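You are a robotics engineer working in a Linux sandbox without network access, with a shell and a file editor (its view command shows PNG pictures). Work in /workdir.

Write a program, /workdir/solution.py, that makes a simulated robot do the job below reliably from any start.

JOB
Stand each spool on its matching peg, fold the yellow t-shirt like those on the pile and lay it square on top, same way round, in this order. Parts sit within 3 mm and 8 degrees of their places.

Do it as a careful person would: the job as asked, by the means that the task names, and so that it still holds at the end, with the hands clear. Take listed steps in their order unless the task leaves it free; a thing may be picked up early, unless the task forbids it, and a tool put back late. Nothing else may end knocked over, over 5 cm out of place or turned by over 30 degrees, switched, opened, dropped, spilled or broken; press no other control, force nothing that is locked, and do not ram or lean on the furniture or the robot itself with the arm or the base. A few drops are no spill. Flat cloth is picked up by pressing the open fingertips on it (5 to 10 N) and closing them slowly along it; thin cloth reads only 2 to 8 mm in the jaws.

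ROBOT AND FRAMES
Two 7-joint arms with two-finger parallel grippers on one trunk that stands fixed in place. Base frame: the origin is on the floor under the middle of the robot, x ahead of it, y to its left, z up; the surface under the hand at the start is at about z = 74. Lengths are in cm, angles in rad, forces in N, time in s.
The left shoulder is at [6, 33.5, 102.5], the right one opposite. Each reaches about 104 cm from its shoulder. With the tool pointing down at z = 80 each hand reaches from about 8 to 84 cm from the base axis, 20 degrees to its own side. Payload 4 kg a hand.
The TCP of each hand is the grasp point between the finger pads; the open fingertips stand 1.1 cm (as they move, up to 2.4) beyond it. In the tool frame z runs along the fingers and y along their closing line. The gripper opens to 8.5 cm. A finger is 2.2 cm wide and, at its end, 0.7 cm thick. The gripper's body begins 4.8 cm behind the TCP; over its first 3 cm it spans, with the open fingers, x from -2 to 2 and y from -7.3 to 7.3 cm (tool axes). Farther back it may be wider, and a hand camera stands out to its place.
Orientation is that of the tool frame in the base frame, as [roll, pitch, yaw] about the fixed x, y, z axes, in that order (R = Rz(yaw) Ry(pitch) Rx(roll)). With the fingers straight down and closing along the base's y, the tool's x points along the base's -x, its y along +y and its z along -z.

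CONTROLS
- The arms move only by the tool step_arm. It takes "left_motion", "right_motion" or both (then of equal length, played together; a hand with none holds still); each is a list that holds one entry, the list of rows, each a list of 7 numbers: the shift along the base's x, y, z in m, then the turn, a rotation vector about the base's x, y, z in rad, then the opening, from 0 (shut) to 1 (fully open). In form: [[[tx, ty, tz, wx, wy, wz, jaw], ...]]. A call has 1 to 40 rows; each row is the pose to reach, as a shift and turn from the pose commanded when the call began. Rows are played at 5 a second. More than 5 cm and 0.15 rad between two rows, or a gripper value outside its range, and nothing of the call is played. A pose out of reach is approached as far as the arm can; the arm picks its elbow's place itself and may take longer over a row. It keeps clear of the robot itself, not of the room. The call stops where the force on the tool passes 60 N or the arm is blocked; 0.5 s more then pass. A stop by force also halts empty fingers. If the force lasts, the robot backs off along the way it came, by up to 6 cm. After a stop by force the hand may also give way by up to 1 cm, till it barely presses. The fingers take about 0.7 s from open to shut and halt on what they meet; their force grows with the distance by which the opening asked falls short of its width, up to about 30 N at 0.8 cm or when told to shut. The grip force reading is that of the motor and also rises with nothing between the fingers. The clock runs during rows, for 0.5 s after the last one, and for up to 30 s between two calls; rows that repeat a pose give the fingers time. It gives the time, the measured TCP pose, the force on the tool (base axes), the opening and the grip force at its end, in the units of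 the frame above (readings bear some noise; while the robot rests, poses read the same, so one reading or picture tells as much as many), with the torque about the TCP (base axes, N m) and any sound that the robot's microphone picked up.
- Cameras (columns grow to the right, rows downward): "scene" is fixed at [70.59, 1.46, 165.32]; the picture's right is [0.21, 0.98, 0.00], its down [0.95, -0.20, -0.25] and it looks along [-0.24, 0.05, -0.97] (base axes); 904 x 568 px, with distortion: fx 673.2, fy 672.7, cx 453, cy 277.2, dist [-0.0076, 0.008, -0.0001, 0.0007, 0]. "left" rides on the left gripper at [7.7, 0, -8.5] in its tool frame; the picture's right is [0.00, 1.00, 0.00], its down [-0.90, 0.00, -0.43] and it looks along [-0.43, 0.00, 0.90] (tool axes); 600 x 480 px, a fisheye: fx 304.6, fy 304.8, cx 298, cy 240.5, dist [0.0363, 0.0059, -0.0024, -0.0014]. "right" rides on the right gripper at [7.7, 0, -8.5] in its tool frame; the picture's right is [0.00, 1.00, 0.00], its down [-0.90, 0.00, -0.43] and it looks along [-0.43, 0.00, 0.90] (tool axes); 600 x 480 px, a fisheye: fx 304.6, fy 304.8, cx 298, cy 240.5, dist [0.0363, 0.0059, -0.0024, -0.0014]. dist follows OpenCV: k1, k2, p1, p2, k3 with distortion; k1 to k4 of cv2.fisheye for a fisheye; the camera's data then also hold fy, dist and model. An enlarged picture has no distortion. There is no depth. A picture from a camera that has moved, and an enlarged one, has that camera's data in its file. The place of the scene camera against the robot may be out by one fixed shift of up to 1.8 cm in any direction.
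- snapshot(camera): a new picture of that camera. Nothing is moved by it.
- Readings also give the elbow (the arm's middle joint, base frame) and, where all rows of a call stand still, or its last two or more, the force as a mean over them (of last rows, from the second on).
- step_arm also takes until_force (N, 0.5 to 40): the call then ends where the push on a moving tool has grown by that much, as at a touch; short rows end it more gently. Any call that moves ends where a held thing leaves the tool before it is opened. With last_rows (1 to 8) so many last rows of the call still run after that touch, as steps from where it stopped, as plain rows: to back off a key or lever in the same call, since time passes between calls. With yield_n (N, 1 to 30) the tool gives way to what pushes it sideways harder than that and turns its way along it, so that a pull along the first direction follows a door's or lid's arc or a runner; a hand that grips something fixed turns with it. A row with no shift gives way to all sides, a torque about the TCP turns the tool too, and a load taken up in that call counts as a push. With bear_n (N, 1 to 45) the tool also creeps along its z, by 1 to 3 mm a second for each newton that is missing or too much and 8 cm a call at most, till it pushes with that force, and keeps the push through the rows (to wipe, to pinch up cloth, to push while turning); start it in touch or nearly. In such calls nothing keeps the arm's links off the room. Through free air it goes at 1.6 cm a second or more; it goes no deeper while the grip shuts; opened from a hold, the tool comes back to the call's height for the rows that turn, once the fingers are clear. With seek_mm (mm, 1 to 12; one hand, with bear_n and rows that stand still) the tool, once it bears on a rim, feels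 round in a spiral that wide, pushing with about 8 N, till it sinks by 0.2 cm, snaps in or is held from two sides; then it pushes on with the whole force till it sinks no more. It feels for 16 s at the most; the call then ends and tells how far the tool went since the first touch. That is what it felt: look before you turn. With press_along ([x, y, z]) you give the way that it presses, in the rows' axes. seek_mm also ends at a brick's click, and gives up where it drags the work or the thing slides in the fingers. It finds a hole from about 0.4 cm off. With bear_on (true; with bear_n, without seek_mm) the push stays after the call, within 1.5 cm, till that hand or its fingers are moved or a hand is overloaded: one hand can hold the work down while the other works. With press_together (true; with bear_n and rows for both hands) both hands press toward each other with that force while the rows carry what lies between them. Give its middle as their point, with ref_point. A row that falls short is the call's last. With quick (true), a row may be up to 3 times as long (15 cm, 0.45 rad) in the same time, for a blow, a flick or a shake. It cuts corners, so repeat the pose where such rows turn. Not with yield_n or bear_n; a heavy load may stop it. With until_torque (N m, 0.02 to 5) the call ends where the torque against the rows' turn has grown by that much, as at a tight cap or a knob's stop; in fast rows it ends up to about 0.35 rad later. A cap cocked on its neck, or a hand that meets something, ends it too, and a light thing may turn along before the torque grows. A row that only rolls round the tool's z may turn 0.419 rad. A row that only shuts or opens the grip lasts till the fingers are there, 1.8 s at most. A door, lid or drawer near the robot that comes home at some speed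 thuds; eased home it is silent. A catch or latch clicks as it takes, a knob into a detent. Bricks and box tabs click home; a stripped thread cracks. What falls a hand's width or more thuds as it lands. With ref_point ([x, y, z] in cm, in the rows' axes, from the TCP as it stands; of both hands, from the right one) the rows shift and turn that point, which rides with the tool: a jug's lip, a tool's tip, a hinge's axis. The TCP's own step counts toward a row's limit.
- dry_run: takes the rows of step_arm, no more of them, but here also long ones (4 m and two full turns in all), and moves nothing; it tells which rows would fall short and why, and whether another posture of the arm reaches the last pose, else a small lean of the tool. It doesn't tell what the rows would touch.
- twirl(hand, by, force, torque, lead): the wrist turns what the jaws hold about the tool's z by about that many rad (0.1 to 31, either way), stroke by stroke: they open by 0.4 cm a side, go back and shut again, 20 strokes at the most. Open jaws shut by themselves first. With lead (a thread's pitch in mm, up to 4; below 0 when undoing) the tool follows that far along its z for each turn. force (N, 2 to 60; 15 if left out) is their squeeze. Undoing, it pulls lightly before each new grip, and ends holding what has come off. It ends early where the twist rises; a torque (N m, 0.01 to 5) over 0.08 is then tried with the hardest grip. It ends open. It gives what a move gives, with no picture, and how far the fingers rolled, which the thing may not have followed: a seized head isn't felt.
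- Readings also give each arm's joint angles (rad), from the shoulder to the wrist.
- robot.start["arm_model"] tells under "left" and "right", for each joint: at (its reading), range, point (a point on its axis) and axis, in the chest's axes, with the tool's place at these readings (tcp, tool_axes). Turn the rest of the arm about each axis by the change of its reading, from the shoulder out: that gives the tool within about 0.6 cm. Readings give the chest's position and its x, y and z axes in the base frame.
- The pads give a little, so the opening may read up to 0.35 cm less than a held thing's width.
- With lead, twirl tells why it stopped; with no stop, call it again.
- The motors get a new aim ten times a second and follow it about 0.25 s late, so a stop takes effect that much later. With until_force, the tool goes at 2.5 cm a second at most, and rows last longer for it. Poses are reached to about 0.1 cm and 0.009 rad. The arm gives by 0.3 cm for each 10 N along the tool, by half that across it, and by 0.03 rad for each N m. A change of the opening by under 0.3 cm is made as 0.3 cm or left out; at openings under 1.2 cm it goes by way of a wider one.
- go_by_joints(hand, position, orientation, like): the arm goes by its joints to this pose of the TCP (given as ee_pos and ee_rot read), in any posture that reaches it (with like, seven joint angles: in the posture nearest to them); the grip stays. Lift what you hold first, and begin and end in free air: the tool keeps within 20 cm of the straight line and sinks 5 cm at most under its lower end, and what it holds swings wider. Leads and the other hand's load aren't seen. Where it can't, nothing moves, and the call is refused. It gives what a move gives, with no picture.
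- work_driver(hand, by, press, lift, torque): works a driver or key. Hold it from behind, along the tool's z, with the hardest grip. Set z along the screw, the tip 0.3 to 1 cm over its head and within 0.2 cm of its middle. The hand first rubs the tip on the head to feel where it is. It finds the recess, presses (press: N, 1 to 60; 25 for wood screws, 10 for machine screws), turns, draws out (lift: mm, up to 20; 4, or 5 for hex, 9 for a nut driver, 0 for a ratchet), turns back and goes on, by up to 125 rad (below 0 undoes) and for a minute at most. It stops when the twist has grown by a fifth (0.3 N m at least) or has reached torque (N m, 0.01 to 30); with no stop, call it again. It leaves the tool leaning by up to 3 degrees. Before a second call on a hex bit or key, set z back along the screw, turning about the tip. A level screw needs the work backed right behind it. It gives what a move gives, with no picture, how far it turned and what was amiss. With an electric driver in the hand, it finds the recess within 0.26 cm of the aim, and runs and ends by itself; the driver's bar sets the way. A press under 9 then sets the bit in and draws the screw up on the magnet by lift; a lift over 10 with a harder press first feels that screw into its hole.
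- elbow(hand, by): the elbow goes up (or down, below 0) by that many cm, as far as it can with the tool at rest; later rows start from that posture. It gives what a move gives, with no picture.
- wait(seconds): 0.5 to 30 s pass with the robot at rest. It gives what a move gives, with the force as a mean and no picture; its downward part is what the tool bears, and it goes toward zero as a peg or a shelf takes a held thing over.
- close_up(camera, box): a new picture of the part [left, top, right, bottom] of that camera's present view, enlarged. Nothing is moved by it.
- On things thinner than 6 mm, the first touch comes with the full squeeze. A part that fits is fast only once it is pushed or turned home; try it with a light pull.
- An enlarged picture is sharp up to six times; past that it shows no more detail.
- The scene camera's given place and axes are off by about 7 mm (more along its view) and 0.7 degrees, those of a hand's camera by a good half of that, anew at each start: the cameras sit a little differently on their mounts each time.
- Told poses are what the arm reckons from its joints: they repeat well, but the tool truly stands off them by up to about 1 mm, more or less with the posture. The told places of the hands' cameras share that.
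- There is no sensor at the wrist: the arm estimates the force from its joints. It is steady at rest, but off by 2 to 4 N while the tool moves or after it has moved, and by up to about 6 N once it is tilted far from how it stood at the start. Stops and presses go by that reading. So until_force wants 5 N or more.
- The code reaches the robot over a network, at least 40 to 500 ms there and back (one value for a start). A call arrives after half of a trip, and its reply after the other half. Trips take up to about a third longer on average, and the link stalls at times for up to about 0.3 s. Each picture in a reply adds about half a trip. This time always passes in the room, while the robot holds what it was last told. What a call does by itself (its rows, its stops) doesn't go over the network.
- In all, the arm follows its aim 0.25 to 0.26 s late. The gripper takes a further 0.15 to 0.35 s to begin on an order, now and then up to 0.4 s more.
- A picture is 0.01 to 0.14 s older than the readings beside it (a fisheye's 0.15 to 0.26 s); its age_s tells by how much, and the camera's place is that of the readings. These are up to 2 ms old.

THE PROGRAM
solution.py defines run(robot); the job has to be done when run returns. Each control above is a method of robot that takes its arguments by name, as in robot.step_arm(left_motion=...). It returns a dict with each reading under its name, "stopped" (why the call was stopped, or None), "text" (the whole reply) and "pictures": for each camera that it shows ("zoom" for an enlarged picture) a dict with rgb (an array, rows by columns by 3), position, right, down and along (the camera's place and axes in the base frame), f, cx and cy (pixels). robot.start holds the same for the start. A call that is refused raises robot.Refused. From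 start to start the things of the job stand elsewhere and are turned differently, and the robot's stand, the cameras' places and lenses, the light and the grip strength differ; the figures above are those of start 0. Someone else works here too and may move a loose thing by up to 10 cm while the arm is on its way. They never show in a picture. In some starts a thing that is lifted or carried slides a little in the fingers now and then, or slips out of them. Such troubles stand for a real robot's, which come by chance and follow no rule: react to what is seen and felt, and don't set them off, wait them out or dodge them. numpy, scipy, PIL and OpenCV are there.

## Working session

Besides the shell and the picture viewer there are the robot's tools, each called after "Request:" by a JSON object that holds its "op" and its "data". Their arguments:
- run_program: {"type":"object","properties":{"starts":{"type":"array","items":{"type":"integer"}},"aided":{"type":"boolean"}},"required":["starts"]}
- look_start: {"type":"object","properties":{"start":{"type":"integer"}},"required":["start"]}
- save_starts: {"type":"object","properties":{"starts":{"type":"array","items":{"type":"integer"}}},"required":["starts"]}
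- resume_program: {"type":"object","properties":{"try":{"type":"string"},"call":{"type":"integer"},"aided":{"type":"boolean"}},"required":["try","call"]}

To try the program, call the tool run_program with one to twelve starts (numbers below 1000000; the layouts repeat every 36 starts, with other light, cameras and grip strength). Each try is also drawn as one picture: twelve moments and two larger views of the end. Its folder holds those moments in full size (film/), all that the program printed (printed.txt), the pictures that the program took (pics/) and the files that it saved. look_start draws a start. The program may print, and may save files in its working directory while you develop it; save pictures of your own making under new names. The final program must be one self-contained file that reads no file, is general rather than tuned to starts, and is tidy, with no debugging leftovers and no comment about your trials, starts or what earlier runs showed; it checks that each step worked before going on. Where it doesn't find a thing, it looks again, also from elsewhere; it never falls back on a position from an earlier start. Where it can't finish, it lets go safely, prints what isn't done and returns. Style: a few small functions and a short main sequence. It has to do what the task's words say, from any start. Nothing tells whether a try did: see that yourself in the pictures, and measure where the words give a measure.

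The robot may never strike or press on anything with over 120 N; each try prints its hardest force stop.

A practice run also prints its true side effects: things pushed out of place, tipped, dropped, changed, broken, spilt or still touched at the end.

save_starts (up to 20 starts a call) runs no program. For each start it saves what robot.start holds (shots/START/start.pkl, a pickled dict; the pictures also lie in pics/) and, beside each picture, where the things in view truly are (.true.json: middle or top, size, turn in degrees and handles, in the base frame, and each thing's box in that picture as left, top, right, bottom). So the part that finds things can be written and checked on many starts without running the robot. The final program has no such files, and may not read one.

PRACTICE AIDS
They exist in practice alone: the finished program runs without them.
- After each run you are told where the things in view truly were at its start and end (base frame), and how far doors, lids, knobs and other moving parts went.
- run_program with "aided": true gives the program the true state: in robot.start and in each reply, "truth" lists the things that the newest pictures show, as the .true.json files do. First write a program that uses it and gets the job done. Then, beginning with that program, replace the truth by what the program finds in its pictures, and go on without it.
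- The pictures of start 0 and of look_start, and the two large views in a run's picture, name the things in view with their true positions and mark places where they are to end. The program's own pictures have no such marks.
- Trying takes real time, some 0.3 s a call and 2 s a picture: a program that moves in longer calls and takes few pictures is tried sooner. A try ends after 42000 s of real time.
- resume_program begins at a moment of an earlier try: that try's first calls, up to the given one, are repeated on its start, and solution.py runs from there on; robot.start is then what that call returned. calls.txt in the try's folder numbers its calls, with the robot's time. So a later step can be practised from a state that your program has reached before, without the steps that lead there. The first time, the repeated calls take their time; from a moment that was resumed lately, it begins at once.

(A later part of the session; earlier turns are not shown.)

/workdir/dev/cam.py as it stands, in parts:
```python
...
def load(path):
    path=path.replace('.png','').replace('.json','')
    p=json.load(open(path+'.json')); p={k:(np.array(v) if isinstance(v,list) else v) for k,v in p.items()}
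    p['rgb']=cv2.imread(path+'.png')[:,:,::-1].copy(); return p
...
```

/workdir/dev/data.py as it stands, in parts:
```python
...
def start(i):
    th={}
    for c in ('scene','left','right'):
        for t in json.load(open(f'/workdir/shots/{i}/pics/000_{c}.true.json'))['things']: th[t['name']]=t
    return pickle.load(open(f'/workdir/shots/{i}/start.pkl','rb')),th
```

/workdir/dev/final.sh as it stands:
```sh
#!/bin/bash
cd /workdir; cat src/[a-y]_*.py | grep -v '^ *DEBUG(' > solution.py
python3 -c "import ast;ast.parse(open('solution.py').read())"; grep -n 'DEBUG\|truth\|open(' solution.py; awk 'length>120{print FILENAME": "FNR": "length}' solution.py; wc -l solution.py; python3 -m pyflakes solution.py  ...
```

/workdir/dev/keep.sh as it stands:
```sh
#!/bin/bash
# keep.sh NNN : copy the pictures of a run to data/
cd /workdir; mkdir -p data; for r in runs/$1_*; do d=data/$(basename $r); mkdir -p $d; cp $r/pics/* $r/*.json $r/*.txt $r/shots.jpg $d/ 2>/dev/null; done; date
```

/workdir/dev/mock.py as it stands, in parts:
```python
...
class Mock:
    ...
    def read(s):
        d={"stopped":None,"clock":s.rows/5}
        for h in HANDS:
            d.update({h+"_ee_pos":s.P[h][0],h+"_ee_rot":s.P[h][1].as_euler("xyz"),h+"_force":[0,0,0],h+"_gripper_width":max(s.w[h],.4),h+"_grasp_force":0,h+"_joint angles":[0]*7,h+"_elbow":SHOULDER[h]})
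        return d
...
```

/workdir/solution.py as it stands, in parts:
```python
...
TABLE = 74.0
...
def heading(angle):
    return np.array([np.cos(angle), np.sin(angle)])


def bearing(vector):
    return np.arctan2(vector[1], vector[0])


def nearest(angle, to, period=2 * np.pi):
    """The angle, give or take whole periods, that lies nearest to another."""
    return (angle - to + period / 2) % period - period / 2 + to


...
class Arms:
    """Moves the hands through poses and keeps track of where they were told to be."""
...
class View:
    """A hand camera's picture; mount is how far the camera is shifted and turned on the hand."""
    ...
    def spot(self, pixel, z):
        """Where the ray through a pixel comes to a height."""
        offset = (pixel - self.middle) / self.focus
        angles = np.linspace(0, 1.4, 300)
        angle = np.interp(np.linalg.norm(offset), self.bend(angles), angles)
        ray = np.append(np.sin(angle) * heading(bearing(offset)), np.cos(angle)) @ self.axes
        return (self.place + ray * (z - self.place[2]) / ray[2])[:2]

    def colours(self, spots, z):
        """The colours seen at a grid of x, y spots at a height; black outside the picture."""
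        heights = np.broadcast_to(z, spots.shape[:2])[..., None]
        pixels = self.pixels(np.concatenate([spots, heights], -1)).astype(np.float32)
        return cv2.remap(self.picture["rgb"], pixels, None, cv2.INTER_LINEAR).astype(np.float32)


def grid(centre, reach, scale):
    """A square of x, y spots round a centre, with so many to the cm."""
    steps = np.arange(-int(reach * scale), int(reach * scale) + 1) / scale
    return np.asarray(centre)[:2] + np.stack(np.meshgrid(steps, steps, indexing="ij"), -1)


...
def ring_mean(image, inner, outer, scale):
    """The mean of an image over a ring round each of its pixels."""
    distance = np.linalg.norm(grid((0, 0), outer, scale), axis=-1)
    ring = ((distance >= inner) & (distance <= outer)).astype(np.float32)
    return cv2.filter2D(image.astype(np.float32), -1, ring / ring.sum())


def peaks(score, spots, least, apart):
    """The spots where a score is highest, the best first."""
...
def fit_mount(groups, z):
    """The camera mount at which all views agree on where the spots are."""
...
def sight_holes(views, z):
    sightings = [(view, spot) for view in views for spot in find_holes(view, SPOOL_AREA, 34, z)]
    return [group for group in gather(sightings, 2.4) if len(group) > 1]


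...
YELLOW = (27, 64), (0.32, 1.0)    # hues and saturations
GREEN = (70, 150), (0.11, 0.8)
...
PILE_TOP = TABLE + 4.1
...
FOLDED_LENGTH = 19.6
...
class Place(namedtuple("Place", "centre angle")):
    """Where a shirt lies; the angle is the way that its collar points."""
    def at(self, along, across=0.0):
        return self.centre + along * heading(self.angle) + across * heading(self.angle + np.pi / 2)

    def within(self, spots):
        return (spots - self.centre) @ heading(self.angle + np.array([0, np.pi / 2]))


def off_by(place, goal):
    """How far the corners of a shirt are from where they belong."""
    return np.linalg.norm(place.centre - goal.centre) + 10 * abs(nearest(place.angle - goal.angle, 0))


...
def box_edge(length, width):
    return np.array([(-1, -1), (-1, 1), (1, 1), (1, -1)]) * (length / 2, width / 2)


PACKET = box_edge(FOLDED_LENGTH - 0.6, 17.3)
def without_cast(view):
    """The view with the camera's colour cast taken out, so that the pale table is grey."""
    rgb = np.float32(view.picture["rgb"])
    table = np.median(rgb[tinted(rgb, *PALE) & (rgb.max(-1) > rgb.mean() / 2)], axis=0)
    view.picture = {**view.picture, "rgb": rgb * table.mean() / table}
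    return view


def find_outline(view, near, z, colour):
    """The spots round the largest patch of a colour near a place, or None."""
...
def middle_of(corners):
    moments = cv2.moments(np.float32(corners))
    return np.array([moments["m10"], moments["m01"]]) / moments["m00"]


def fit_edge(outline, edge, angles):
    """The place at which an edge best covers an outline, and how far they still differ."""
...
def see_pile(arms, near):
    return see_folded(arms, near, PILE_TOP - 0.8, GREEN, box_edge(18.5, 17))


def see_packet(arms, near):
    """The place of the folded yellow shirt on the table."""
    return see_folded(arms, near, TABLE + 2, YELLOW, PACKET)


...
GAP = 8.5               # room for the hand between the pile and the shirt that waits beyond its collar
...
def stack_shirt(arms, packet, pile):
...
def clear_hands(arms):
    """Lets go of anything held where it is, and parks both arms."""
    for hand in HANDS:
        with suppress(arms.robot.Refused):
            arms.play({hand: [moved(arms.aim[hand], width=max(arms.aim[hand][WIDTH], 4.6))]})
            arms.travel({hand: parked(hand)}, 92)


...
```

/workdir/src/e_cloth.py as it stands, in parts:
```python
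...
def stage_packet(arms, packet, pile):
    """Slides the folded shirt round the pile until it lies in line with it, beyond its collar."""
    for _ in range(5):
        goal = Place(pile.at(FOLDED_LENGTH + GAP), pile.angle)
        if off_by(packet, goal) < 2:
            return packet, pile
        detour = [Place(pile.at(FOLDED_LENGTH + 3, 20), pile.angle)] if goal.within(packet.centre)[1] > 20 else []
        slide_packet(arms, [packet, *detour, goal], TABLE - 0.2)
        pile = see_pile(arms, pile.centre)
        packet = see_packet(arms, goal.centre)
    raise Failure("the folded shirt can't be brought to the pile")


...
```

View /workdir/dev/o.jpg

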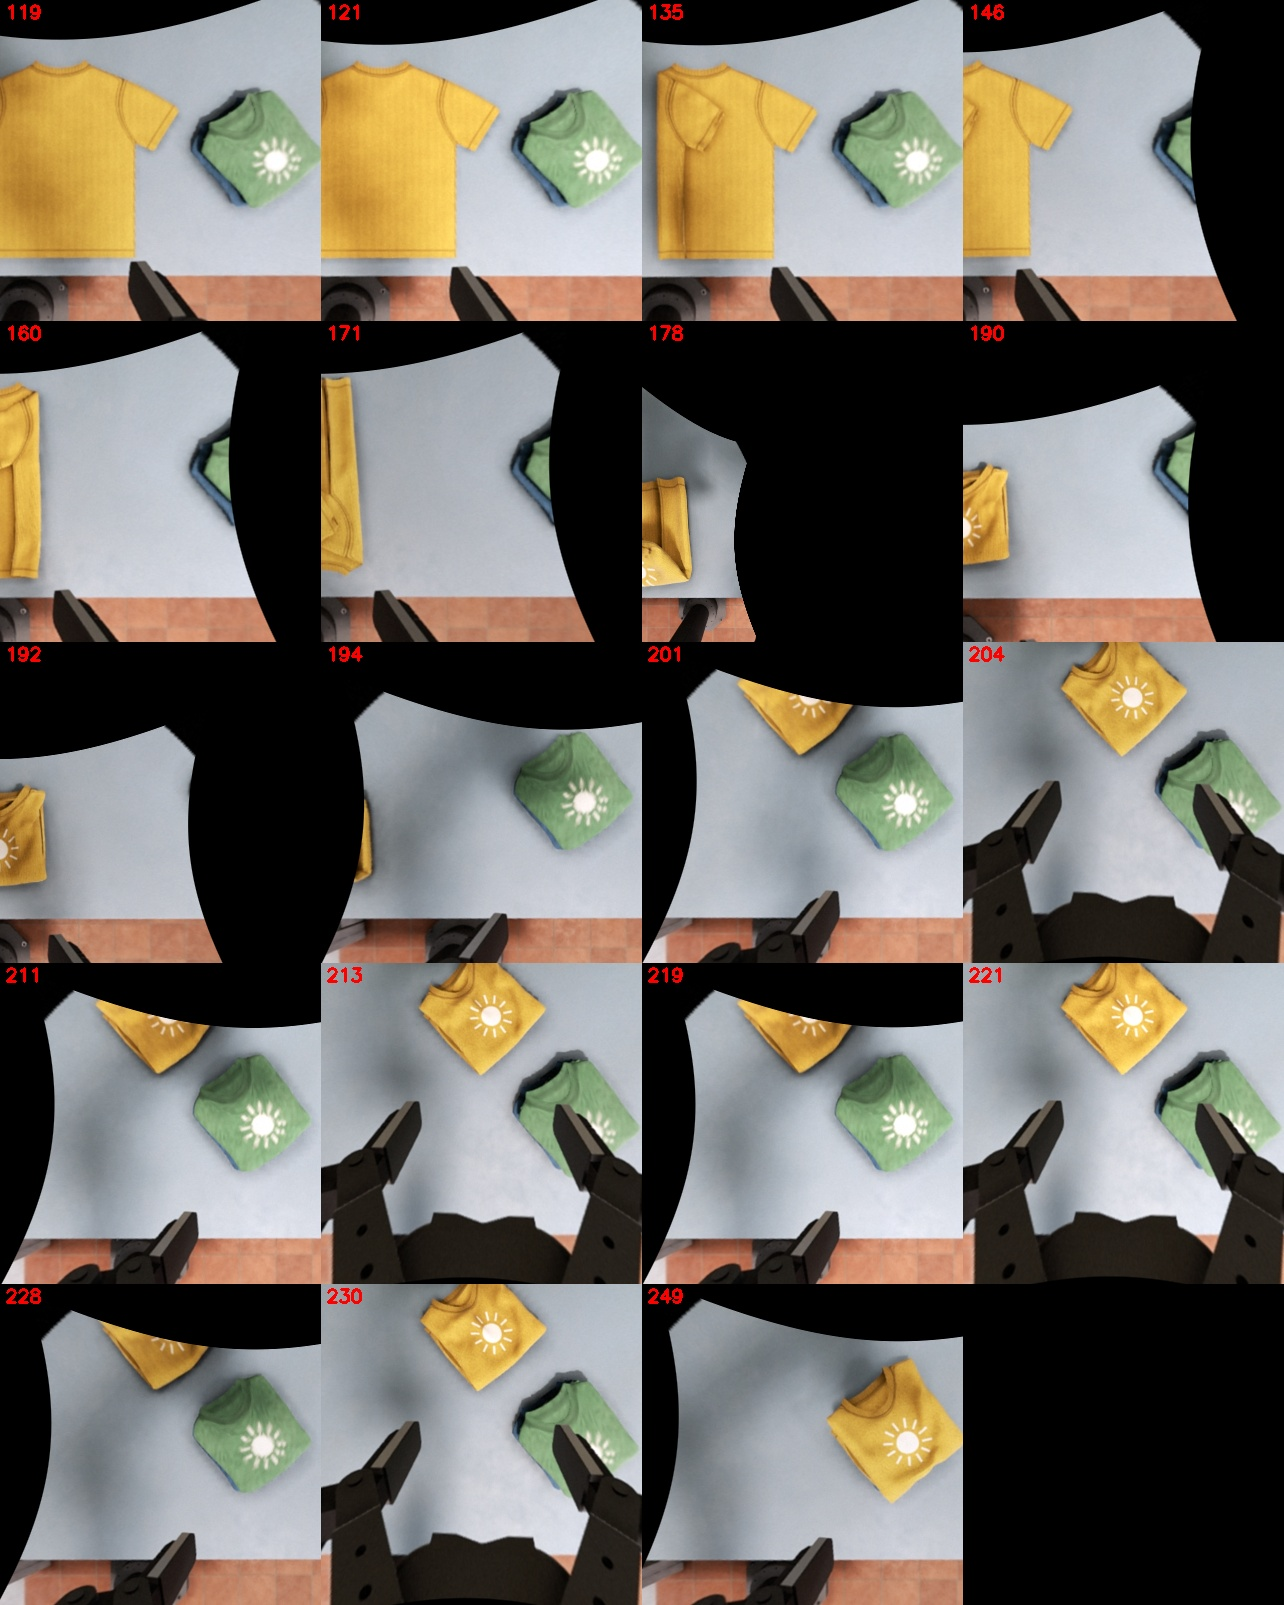

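```bash
cd /workdir; cat > dev/t36.py <<'E'
import sys,glob
from dev.cam import load
exec(open("/workdir/solution.py").read())
from multiprocessing import Pool
def pl(v,near,z,col,edge):
    o=find_outline(v,near,z,col)
    if o is None: return None
    m=middle_of(o); s=grid(m,8,5); w=ring_mean(v.colours(s,z)[...,2],0,1.8,5)*(np.linalg.norm(s-m,axis=-1)<6)
    p,mis=fit_edge(o,edge,[bearing(m-peaks(w,s,0,20)[0])])
    return p if mis<3 and np.linalg.norm(p.centre-near)<8 else None
def one(d):
    F=sorted(glob.glob(d+"/*_right.png"))[5:-1]
    V=[without_cast(View(load(f),np.zeros(6))) for f in F]
    G=sight_holes([View(load(f),np.zeros(6)) for f in sorted(glob.glob(d+"/*_right.png"))[1:5]],78.); mount=fit_mount(G,78.)
    V=[View(v.picture,mount) for v in V]
    out=[];pile=None;first=None
    for v in V:
        z=v.place[2]; near=v.spot(np.array([298.,170.]),77)
        if near[1]<-25 or near[0]>75:
            p=pl(v,near,PILE_TOP-.8,GREEN,box_edge(18.5,17))
            if p is not None: pile=p; continue
            if pile is not None:
                goal=Place(pile.at(FOLDED_LENGTH+GAP),pile.angle)
                q=pl(v,goal.centre,TABLE+2,YELLOW,PACKET)
                if q is not None: out.append("(%.1f %.1f %.0f°=%.1f)"%(*goal.within(q.centre),np.degrees(nearest(q.angle-goal.angle,0)),off_by(q,goal)))
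    return d[-13:]+(" goal %.0f %.0f %.0f° "%(*goal.centre,np.degrees(goal.angle)) if out else "")+" ".join(out)
if __name__=="__main__":
    for r in Pool(2).map(one,sorted(sum([glob.glob("/workdir/data/"+p+"_*") for p in sys.argv[1:]],[]))): print(r)
E
dev/py dev/t36.py 063 064 065 066
```

```text
/063_start296 goal 87 -67 -24° (-0.7 0.5 3°=1.4)
/063_start298 goal 90 -62 -12° (-0.6 1.0 4°=1.9)
/063_start303
/063_start304 goal 95 -65 -5° (-0.5 0.9 5°=2.0)
/063_start306 goal 99 -54 6° (-0.6 0.2 1°=0.9)
/063_start307 goal 94 -72 -22° (-0.7 0.8 4°=1.6)
/063_start311 goal 99 -48 32° (-0.3 0.9 3°=1.4)
/063_start313 goal 91 -74 -13° (-0.3 0.2 2°=0.7)
/063_start321 goal 101 -46 0° (-0.4 0.5 3°=1.1)
/063_start324 goal 100 -49 5° (-0.4 0.2 1°=0.7)
/063_start336 goal 90 -40 39° (-0.4 0.9 2°=1.3)
/063_start337 goal 92 -40 37° (-0.4 1.0 0°=1.2)
064_start1015 goal 85 -61 -20° (-0.2 0.4 2°=0.9)
064_start1022 goal 93 -60 -7° (-0.7 0.9 6°=2.1)
064_start1025 goal 92 -61 2° (-0.6 1.2 5°=2.2) (-0.6 0.7 5°=1.8)
064_start1028 goal 87 -46 17° (-0.6 0.7 3°=1.4)
064_start1029 goal 88 -51 5° (-0.5 0.3 2°=0.8)
064_start1030 goal 86 -40 13° (-0.4 0.5 2°=0.9)
064_start1032 goal 84 -57 3° (-0.3 0.2 1°=0.5)
064_start1034 goal 86 -51 4° (-0.3 0.3 2°=0.7)
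064_start1036 goal 90 -60 -9° (-0.5 0.8 5°=1.8)
064_start1039 goal 93 -47 27° (-0.9 1.5 8°=3.1) (-0.9 1.5 8°=3.1) (-0.6 1.2 7°=2.5) (-0.2 0.5 2°=1.0)
064_start1040 goal 96 -57 14° (-0.3 0.2 1°=0.5)
064_start1043 goal 84 -54 -1° (-0.3 0.5 2°=0.9)
065_start2016 goal 100 -49 5° (-0.2 0.5 3°=1.1)
065_start2019 goal 87 -52 -15° (-0.3 0.0 2°=0.7)
065_start2021 goal 96 -59 5° (-0.5 0.9 4°=1.7)
065_start2023 goal 86 -61 -19° (-0.3 0.4 3°=1.0)
065_start2027 goal 94 -46 13° (-0.8 1.0 5°=2.1) (-0.6 1.1 5°=2.2) (-0.4 0.7 5°=1.6)
065_start2029 goal 93 -40 37° (-0.3 0.1 1°=0.5)
065_start2031
065_start2034 goal 99 -55 5° (-0.7 0.6 0°=0.9)
065_start2038 goal 86 -40 13° (-0.7 1.5 6°=2.7) (-0.3 1.0 4°=1.7)
065_start2039 goal 99 -48 32° (-0.4 0.3 -0°=0.5)
065_start2045 goal 98 -59 1° (-0.3 0.4 2°=0.8)
065_start2049 goal 101 -46 1° (-0.3 0.5 3°=1.1)
066_start2031 goal 92 -79 -23° (-0.3 0.5 3°=1.1)
066_start3025 goal 90 -47 8° (-0.2 -0.1 1°=0.4)
066_start3026 goal 89 -69 -24° (-0.7 1.0 4°=2.0)
066_start3028 goal 89 -54 10° (-0.3 0.5 2°=1.0)
066_start3030 goal 86 -52 4° (-0.6 0.7 2°=1.3)
066_start3032 goal 87 -67 -24° (-0.3 0.7 4°=1.4)
066_start3033 goal 85 -48 -6° (-0.4 0.4 3°=1.2)
066_start3034 goal 90 -62 -12° (-0.4 0.7 5°=1.7)
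066_start3036 goal 90 -40 39° (-0.6 1.6 5°=2.5) (-0.5 1.1 5°=2.1) (-0.4 1.1 6°=2.2) (0.0 0.1 1°=0.3)
066_start3040 goal 95 -65 -5° (-0.4 0.3 3°=0.9)
066_start3043 goal 95 -72 -22° (-0.7 0.9 6°=2.3) (-0.2 0.6 4°=1.3)
066_start3049 goal 91 -73 -13° (-0.4 0.6 3°=1.3)
```

```bash
cd /workdir; cat > dev/e.py <<'E'
from dev.sub import sub
sub('e_cloth.py','''    for _ in range(5):
        goal = Place(pile.at(FOLDED_LENGTH + GAP), pile.angle)
        if off_by(packet, goal) < 2:
''','''    for allowed in (3.5, 3.5, 3.5, 4, 5, 5):
        goal = Place(pile.at(FOLDED_LENGTH + GAP), pile.angle)
        if off_by(packet, goal) < allowed:
''')
E
dev/py dev/e.py; cat dev/mk.sh; cat src/z_debug.py | head -50; python3 - <<'E'
for s in ("064_start1039","066_start3036","065_start2038"):
    L=[l.split() for l in open(f"data/{s}/calls.txt")]
    print(s," ".join(("| %s[snap]"%l[0] if l[3]=="snapshot" else "%s%.1f"%("" if l[3]=="step_arm" else l[3][0],float(l[1])-float(p[1]))) for p,l in zip(L[-66:],L[-65:])))
E
```

```text
#!/bin/bash
cd /workdir; cat src/[a-y]_*.py src/z_debug.py dev/x.py > solution.py; python3 -c "import ast;ast.parse(open('solution.py').read())"


import time as _time, builtins as _b
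_LOG = open('log.txt', 'w')
_print = lambda *a, **k: _b.print(*a, file=_LOG, flush=True)
VERBOSE = False
_play = Arms.play
def _logged(self, paths, pressing=False, **options):
    t = _time.time()
    ok = _play(self, paths, pressing, **options)
    if options.get('until_force') and not VERBOSE: return ok
    if VERBOSE or not ok: _print("  [%5.1f] n%d %.0fs %s %s" % (self.reading["clock"], max(map(len, paths.values())), _time.time() - t, "" if ok else "NOT-ARRIVED", ""),
          *["| %s %s e%s F%.1f w%.2f g%.0f" % (h[0], np.round(p[-1], 2).tolist(), np.round(self.measured(h)[:3] - p[-1][:3], 2).tolist(), self.push(h), self.width(h), self.reading[h + "_grasp_force"]) for h, p in paths.items()], flush=True)
    if not ok: _print("   TEXT", " | ".join(l for l in self.reading["text"].split("\n") if not l.startswith(("left", "right", "chest", "clock")))[:250])
    return ok
Arms.play = _logged
def truth(arms):
    return {t["name"]: t for t in arms.reading.get("truth", [])}
def shirt_truth(arms, c=None, turn=0.0):
    t = truth(arms).get("yellow t-shirt")
    if not t: return _print("shirt not in view")
    f = lambda p: np.round(p, 1).tolist()
    if c is not None:
        f = lambda p: np.round([(np.array(p[:2]) - c) @ heading(turn), (np.array(p[:2]) - c) @ heading(turn + np.pi / 2), p[2]], 1).tolist()
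    _print("  SHIRT c", f(t["centre"]), "top", t["top_z"], "open", t["lies_open"], "neck", f(t["neck"]), "corners", [f(p) for p in t["own_corners"]], flush=True)
def pile_truth(arms):
    _print("  PILE", [(n.split()[1], t["centre"][:2], t.get("yaw_deg", t.get("turn"))) for n, t in truth(arms).items() if n.startswith("folded")], flush=True)

def DEBUG(*a):
    _print(*[np.round(x, 2).tolist() if isinstance(x, (float, np.ndarray, np.floating)) else [float(round(v, 2)) for v in x] if isinstance(x, list) and x and isinstance(x[0], (float, np.floating)) else x for x in a], flush=True)

THINGS, NOW = {}, {}
def spy(robot):
    trace(robot)
    import json
    snapshot = robot.snapshot
    def wrapped(**k):
        r = snapshot(**k)
        NOW.clear(); NOW.update({t["name"]: t for t in r.get("truth", [])})
        for n, t in NOW.items(): THINGS.setdefault(n, t)
        json.dump(THINGS, open("things.json", "w"))
        return r
    robot.snapshot = wrapped

def truths(place):
    t = NOW.get("yellow t-shirt")
    if t:
        f = lambda p: np.round([*place.within(np.array(p[:2])), p[2] - 74], 1).tolist()
        _print("   T c", f(t["centre"]), "top", t["top_z"], "neck", f(t["neck"]), "corners", *[f(p) for p in t["own_corners"]], flush=True)

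064_start1039 1.7 g13.2 2.6 1.8 g10.9 3.8 | 176[snap] 2.1 | 178[snap] 4.4 | 180[snap] 4.7 1.6 4.9 1.2 3.9 | 186[snap] 2.7 | 188[snap] 2.3 1.6 0.9 1.1 3.8 | 194[snap] e1.7 2.6 | 197[snap] 2.9 2.3 1.0 1.2 3.9 | 203[snap] 2.8 | 205[snap] 2.1 2.4 0.8 0.9 3.8 | 211[snap] 3.5 | 213[snap] 5.8 1.6 3.5 5.1 1.3 1.8 e2.6 4.2 1.6 1.4 1.0 1.7 1.6 1.4 1.2 2.9 | 230[snap] 0.9 1.8 0.8 2.6
066_start3036 1.9 1.6 3.4 0.9 g10.3 3.4 | 156[snap] 2.0 | 158[snap] 4.3 | 160[snap] 4.5 1.6 3.7 1.0 3.8 | 166[snap] e2.5 2.8 | 169[snap] 2.3 1.6 0.7 1.3 3.8 | 175[snap] 2.9 | 177[snap] 2.2 1.5 0.8 1.1 3.8 | 183[snap] 3.4 | 185[snap] 2.1 2.4 0.7 1.0 3.9 | 191[snap] 2.7 | 193[snap] 6.7 1.5 3.6 5.0 1.2 2.0 e1.9 4.2 1.6 1.3 1.0 1.8 1.5 1.4 1.1 2.7 | 210[snap] 0.9 1.8 0.7 2.6
065_start2038 1.6 8.7 4.6 2.8 2.0 5.0 4.2 | 135[snap] 4.7 1.6 2.6 1.9 4.4 | 141[snap] 2.4 1.2 2.2 2.4 1.6 4.2 4.2 | 149[snap] 2.0 | 151[snap] 4.4 | 153[snap] 2.0 | 155[snap] 4.0 1.6 3.7 1.0 3.9 | 161[snap] 2.9 | 163[snap] 2.2 1.6 1.6 1.0 4.6 | 169[snap] 2.9 | 171[snap] 5.4 1.6 3.1 5.0 1.3 1.9 e2.2 4.3 1.6 1.4 1.0 1.8 1.7 1.4 1.0 2.8 | 188[snap] 0.9 1.8 0.9 2.6
```

```bash
cd /workdir; cat > dev/t37.py <<'E'
import sys,glob
from dev.cam import load
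exec(open("/workdir/solution.py").read())
C={}
for s,call,goal,ang in (("064_start1039",188,(93,-47),27),("066_start3036",169,(90,-40),39),("065_start2038",163,(86,-40),13)):
    d="/workdir/data/"+s
    G=sight_holes([View(load(f),np.zeros(6)) for f in sorted(glob.glob(d+"/*_right.png"))[1:5]],78.); mount=fit_mount(G,78.)
    t=float([l.split() for l in open(d+"/calls.txt")][call-1][1])
    C[t]=(mount.round(5).tolist(),goal,(np.array(goal)-28.1*heading(np.radians(ang))).round(1).tolist())
open("/workdir/dev/x.py","w").write("CASES=%r\n"%C+'''
def run(robot):
    arms = Arms(robot)
    mount, goal, pile = CASES[min(CASES, key=lambda t: abs(t - robot.start["clock"]))]
    arms.mount["right"] = np.array(mount)
    pile = see_pile(arms, np.array(pile))
    stack_shirt(arms, see_packet(arms, np.array(goal, float)), pile)
    clear_hands(arms)
''')
print(C)
E
dev/py dev/t37.py; dev/mk.sh; ls runs | tail -3; ls runs | grep -c .
```

```text
{401.2: ([0.17762, -0.17167, 0.11005, 0.00497, 6e-05, -0.00292], (93, -47), [68.0, -59.8]), 350.6: ([0.21945, 0.01584, -0.02159, 0.00749, 0.00569, 0.00016], (90, -40), [68.2, -57.7]), 332.8: ([-0.35618, -0.67735, 0.61477, 0.00787, 0.00327, 0.00134], (86, -40), [58.6, -46.3])}
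066_start3040
066_start3043
066_start3049
192
```

Request:
{"op": "resume_program", "data": {"try": "064_start1039", "call": 188}}

```text
start 1039: the program ran to its end; ended at 453 s after 25 calls; force stops 0; side effects: none; picture: runs/067_start1039/film.png
truly, at the start (base frame, cm): red spool middle [57.5, 8.1, 76.0], turned 87.0 degrees; white spool middle [46.5, 16.5, 76.0], turned 20.0 degrees; blue spool middle [58.7, 0.3, 76.0], turned -17.0 degrees; orange spool middle [51.6, 5.6, 76.0], turned 171.0 degrees; green spool middle [68.1, 10.5, 76.0], turned 39.0 degrees; yellow t-shirt middle [67.5, -20.0, 74.2], its own corners (two of the hem, then the upper outer ends) [[47.0, -35.0, 74.2], [47.0, -4.9, 74.3], [77.6, 3.1, 74.3], [77.6, -43.0, 74.3]], the middle of its top edge [85.5, -20.0, 74.2], 100% lying open; spool holder middle [64.0, 19.5, 76.3], turned 0.0 degrees
truly, at the end (base frame, cm): red spool middle [54.9, 19.6, 77.6], turned 108.0 degrees; white spool middle [59.5, 19.6, 77.6], turned 40.0 degrees; blue spool middle [64.1, 19.5, 77.6], turned 15.0 degrees; orange spool middle [68.7, 19.5, 77.6], turned -71.0 degrees; green spool middle [73.3, 19.4, 77.6], turned 59.0 degrees; yellow t-shirt middle [67.6, -58.9, 79.3], its own corners (two of the hem, then the upper outer ends) [[72.2, -50.4, 79.1], [77.0, -59.1, 79.1], [69.7, -53.8, 79.4], [72.2, -58.3, 78.7]], the middle of its top edge [76.4, -55.5, 78.6], 29% lying open; spool holder middle [64.0, 19.5, 76.3], turned 0.0 degrees
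```

Request:
{"op": "resume_program", "data": {"try": "066_start3036", "call": 169}}

```text
start 3036: the program ran to its end; ended at 400 s after 25 calls; force stops 0; side effects: none; picture: runs/068_start3036/film.png
truly, at the start (base frame, cm): red spool middle [46.4, 20.3, 76.0], turned 172.0 degrees; white spool middle [57.9, 1.4, 76.0], turned 90.0 degrees; blue spool middle [66.2, 0.6, 76.0], turned 104.0 degrees; orange spool middle [51.4, 0.3, 76.0], turned 6.0 degrees; green spool middle [65.3, 8.7, 76.0], turned -45.0 degrees; yellow t-shirt middle [67.5, -20.0, 74.2], its own corners (two of the hem, then the upper outer ends) [[47.0, -35.0, 74.2], [47.0, -4.9, 74.3], [77.6, 3.1, 74.3], [77.6, -43.0, 74.3]], the middle of its top edge [85.5, -20.0, 74.2], 100% lying open; spool holder middle [64.0, 19.5, 76.3], turned 0.0 degrees
truly, at the end (base frame, cm): red spool middle [55.1, 19.8, 77.6], turned -171.0 degrees; white spool middle [59.8, 19.7, 77.6], turned 115.0 degrees; blue spool middle [64.3, 19.7, 77.6], turned 132.0 degrees; orange spool middle [68.9, 19.6, 77.6], turned 40.0 degrees; green spool middle [73.5, 19.6, 77.6], turned -24.0 degrees; yellow t-shirt middle [68.0, -58.3, 79.2], its own corners (two of the hem, then the upper outer ends) [[71.5, -50.7, 79.0], [77.0, -56.8, 79.1], [69.2, -53.4, 79.4], [72.5, -58.5, 78.7]], the middle of its top edge [76.4, -52.6, 78.2], 30% lying open; spool holder middle [64.3, 19.6, 76.3], turned -1.0 degrees
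```

Request:
{"op": "resume_program", "data": {"try": "065_start2038", "call": 163}}

```text
start 2038: the program ran to its end; ended at 383 s after 25 calls; force stops 0; side effects: none; picture: runs/069_start2038/film.png
truly, at the start (base frame, cm): red spool middle [69.4, 14.3, 76.0], turned -85.0 degrees; white spool middle [57.1, 18.8, 76.0], turned -92.0 degrees; blue spool middle [60.9, 13.9, 76.0], turned 75.0 degrees; orange spool middle [50.5, 17.9, 76.0], turned -147.0 degrees; green spool middle [65.1, 19.5, 76.0], turned 75.0 degrees; yellow t-shirt middle [67.5, -10.0, 74.2], its own corners (two of the hem, then the upper outer ends) [[47.0, -25.0, 74.2], [47.0, 5.1, 74.3], [77.6, 13.1, 74.3], [77.6, -33.0, 74.3]], the middle of its top edge [85.5, -10.0, 74.2], 100% lying open; spool holder middle [64.0, 29.5, 76.3], turned 0.0 degrees
truly, at the end (base frame, cm): red spool middle [54.8, 29.7, 77.6], turned -71.0 degrees; white spool middle [59.4, 29.6, 77.6], turned -73.0 degrees; blue spool middle [63.9, 29.7, 77.6], turned 95.0 degrees; orange spool middle [68.5, 29.6, 77.6], turned -128.0 degrees; green spool middle [73.1, 29.6, 77.6], turned 87.0 degrees; yellow t-shirt middle [58.4, -46.5, 79.2], its own corners (two of the hem, then the upper outer ends) [[66.1, -39.7, 79.3], [68.2, -48.9, 79.1], [61.3, -42.5, 79.9], [62.1, -46.1, 78.6]], the middle of its top edge [67.0, -45.0, 78.8], 27% lying open; spool holder middle [63.9, 29.6, 76.3], turned 0.0 degrees; folded green t-shirt middle [58.6, -46.5, 77.0], turned -78.0 degrees; folded blue t-shirt middle [59.0, -45.5, 75.0], turned -80.0 degrees
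```

```bash
cd /workdir; dev/final.sh; for n in 067 068 069; do dev/keep.sh $n >/dev/null; grep -h "FINAL\|slid" runs/${n}_*/log.txt; done; dev/py dev/judge.py 064_start1039 066_start3036 065_start2038 067 068 069
```

```text
1090 solution.py
python3.13: No module named pyflakes
FINAL [0.65, 0.51] 1.31
FINAL [0.05, -0.06] -0.44
FINAL [0.37, 0.2] 0.77
064_start1039 off [ 0.  -0.2] ang -0.5 misfit 1.1 size 19.8 x 19.4 beyond pile 1.0 hidden 0.00 Done: th
065_start2038 off [0.4 0.4] ang 1.7 misfit 1.3 size 19.3 x 19.3 beyond pile 1.0 hidden 0.00 Done: th
066_start3036 off [-0.3 -0.3] ang -1.1 misfit 1.0 size 19.5 x 18.9 beyond pile 1.2 hidden 0.00 Done: th
067_start1039 off [0.5 0.5] ang 1.1 misfit 1.2 size 19.4 x 19.5 beyond pile 1.2 hidden 0.00 
068_start3036 off [ 0.1 -0. ] ang -0.1 misfit 0.8 size 19.3 x 18.8 beyond pile 0.7 hidden 0.00 
069_start2038 off [0.4 0.3] ang 0.9 misfit 1.3 size 19.0 x 19.4 beyond pile 0.8 hidden 0.00 
```

View /workdir/dev/o.jpg

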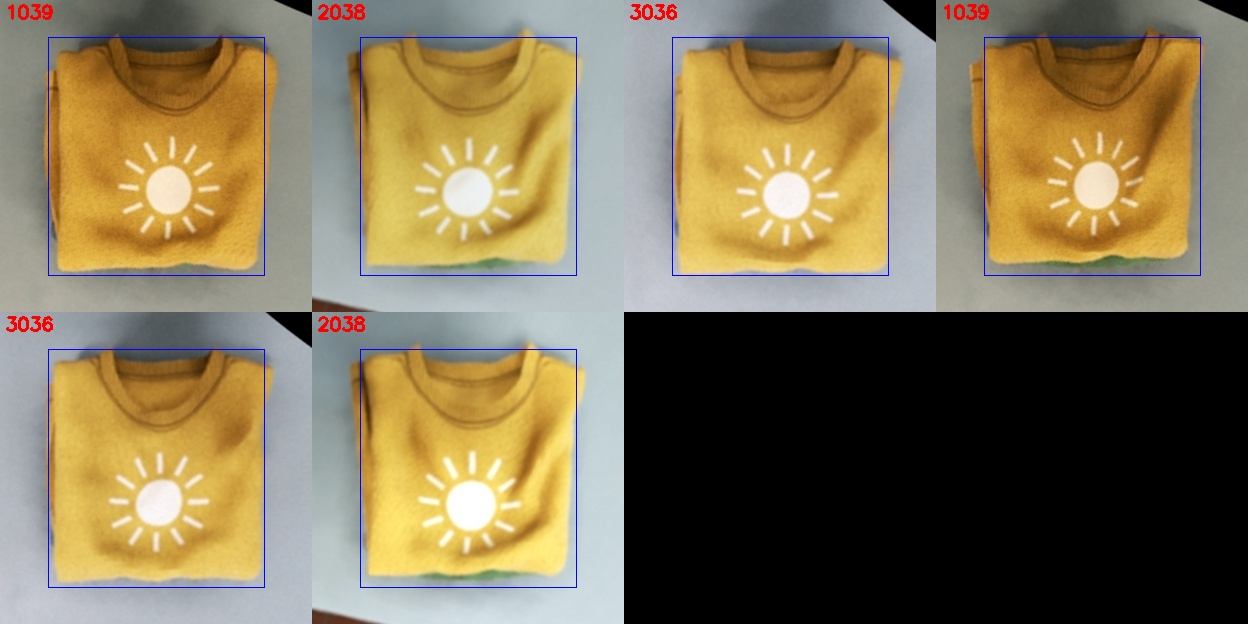

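```bash
cd /workdir; cat > dev/e.py <<'E'
from dev.sub import sub
sub('e_cloth.py','''    for allowed in (3.5, 3.5, 3.5, 4, 5, 5):
        goal = Place(pile.at(FOLDED_LENGTH + GAP), pile.angle)
        if off_by(packet, goal) < allowed:
            return packet, pile
        detour = [Place(pile.at(FOLDED_LENGTH + 3, 20), pile.angle)] if goal.within(packet.centre)[1] > 20 else []
''','''    for _ in range(7):
        goal = Place(pile.at(FOLDED_LENGTH + GAP), pile.angle)
        along, across = goal.within(packet.centre)
        if off_by(packet, goal) < 3.5 and along > -2:
            return packet, pile
        detour = [Place(pile.at(FOLDED_LENGTH + 3, 20), pile.angle)] if across > 20 else []
''')
E
dev/py dev/e.py; dev/final.sh; diff dev/final_v2.py solution.py; md5sum solution.py
```

```text
1091 solution.py
python3.13: No module named pyflakes
674,675c674,676
< YELLOW = (28, 64), (0.32, 1.0)
< GREEN = (70, 160), (0.16, 0.8)
---
> YELLOW = (27, 64), (0.32, 1.0)    # hues and saturations
> GREEN = (70, 150), (0.11, 0.8)
> PALE = (0, 359), (0.0, 0.25)
711a713,720
> def without_cast(view):
>     """The view with the camera's colour cast taken out, so that the pale table is grey."""
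>     rgb = np.float32(view.picture["rgb"])
>     table = np.median(rgb[tinted(rgb, *PALE) & (rgb.max(-1) > rgb.mean() / 2)], axis=0)
>     view.picture = {**view.picture, "rgb": rgb * table.mean() / table}
>     return view
> 
> 
745c754
<         view = arms.look("right", slanted("right", pose(near + shift, height, -np.pi), 0.3))
---
>         view = without_cast(arms.look("right", slanted("right", pose(near + shift, height, -np.pi), 0.3)))
980c989
<     for _ in range(5):
---
>     for _ in range(7):
982c991,992
<         if off_by(packet, goal) < 2:
---
>         along, across = goal.within(packet.centre)
>         if off_by(packet, goal) < 3.5 and along > -2:
984c994
<         detour = [Place(pile.at(FOLDED_LENGTH + 3, 20), pile.angle)] if goal.within(packet.centre)[1] > 20 else []
---
>         detour = [Place(pile.at(FOLDED_LENGTH + 3, 20), pile.angle)] if across > 20 else []
1c1ebe3283a01a4d106f96e1a219719b  solution.py
```

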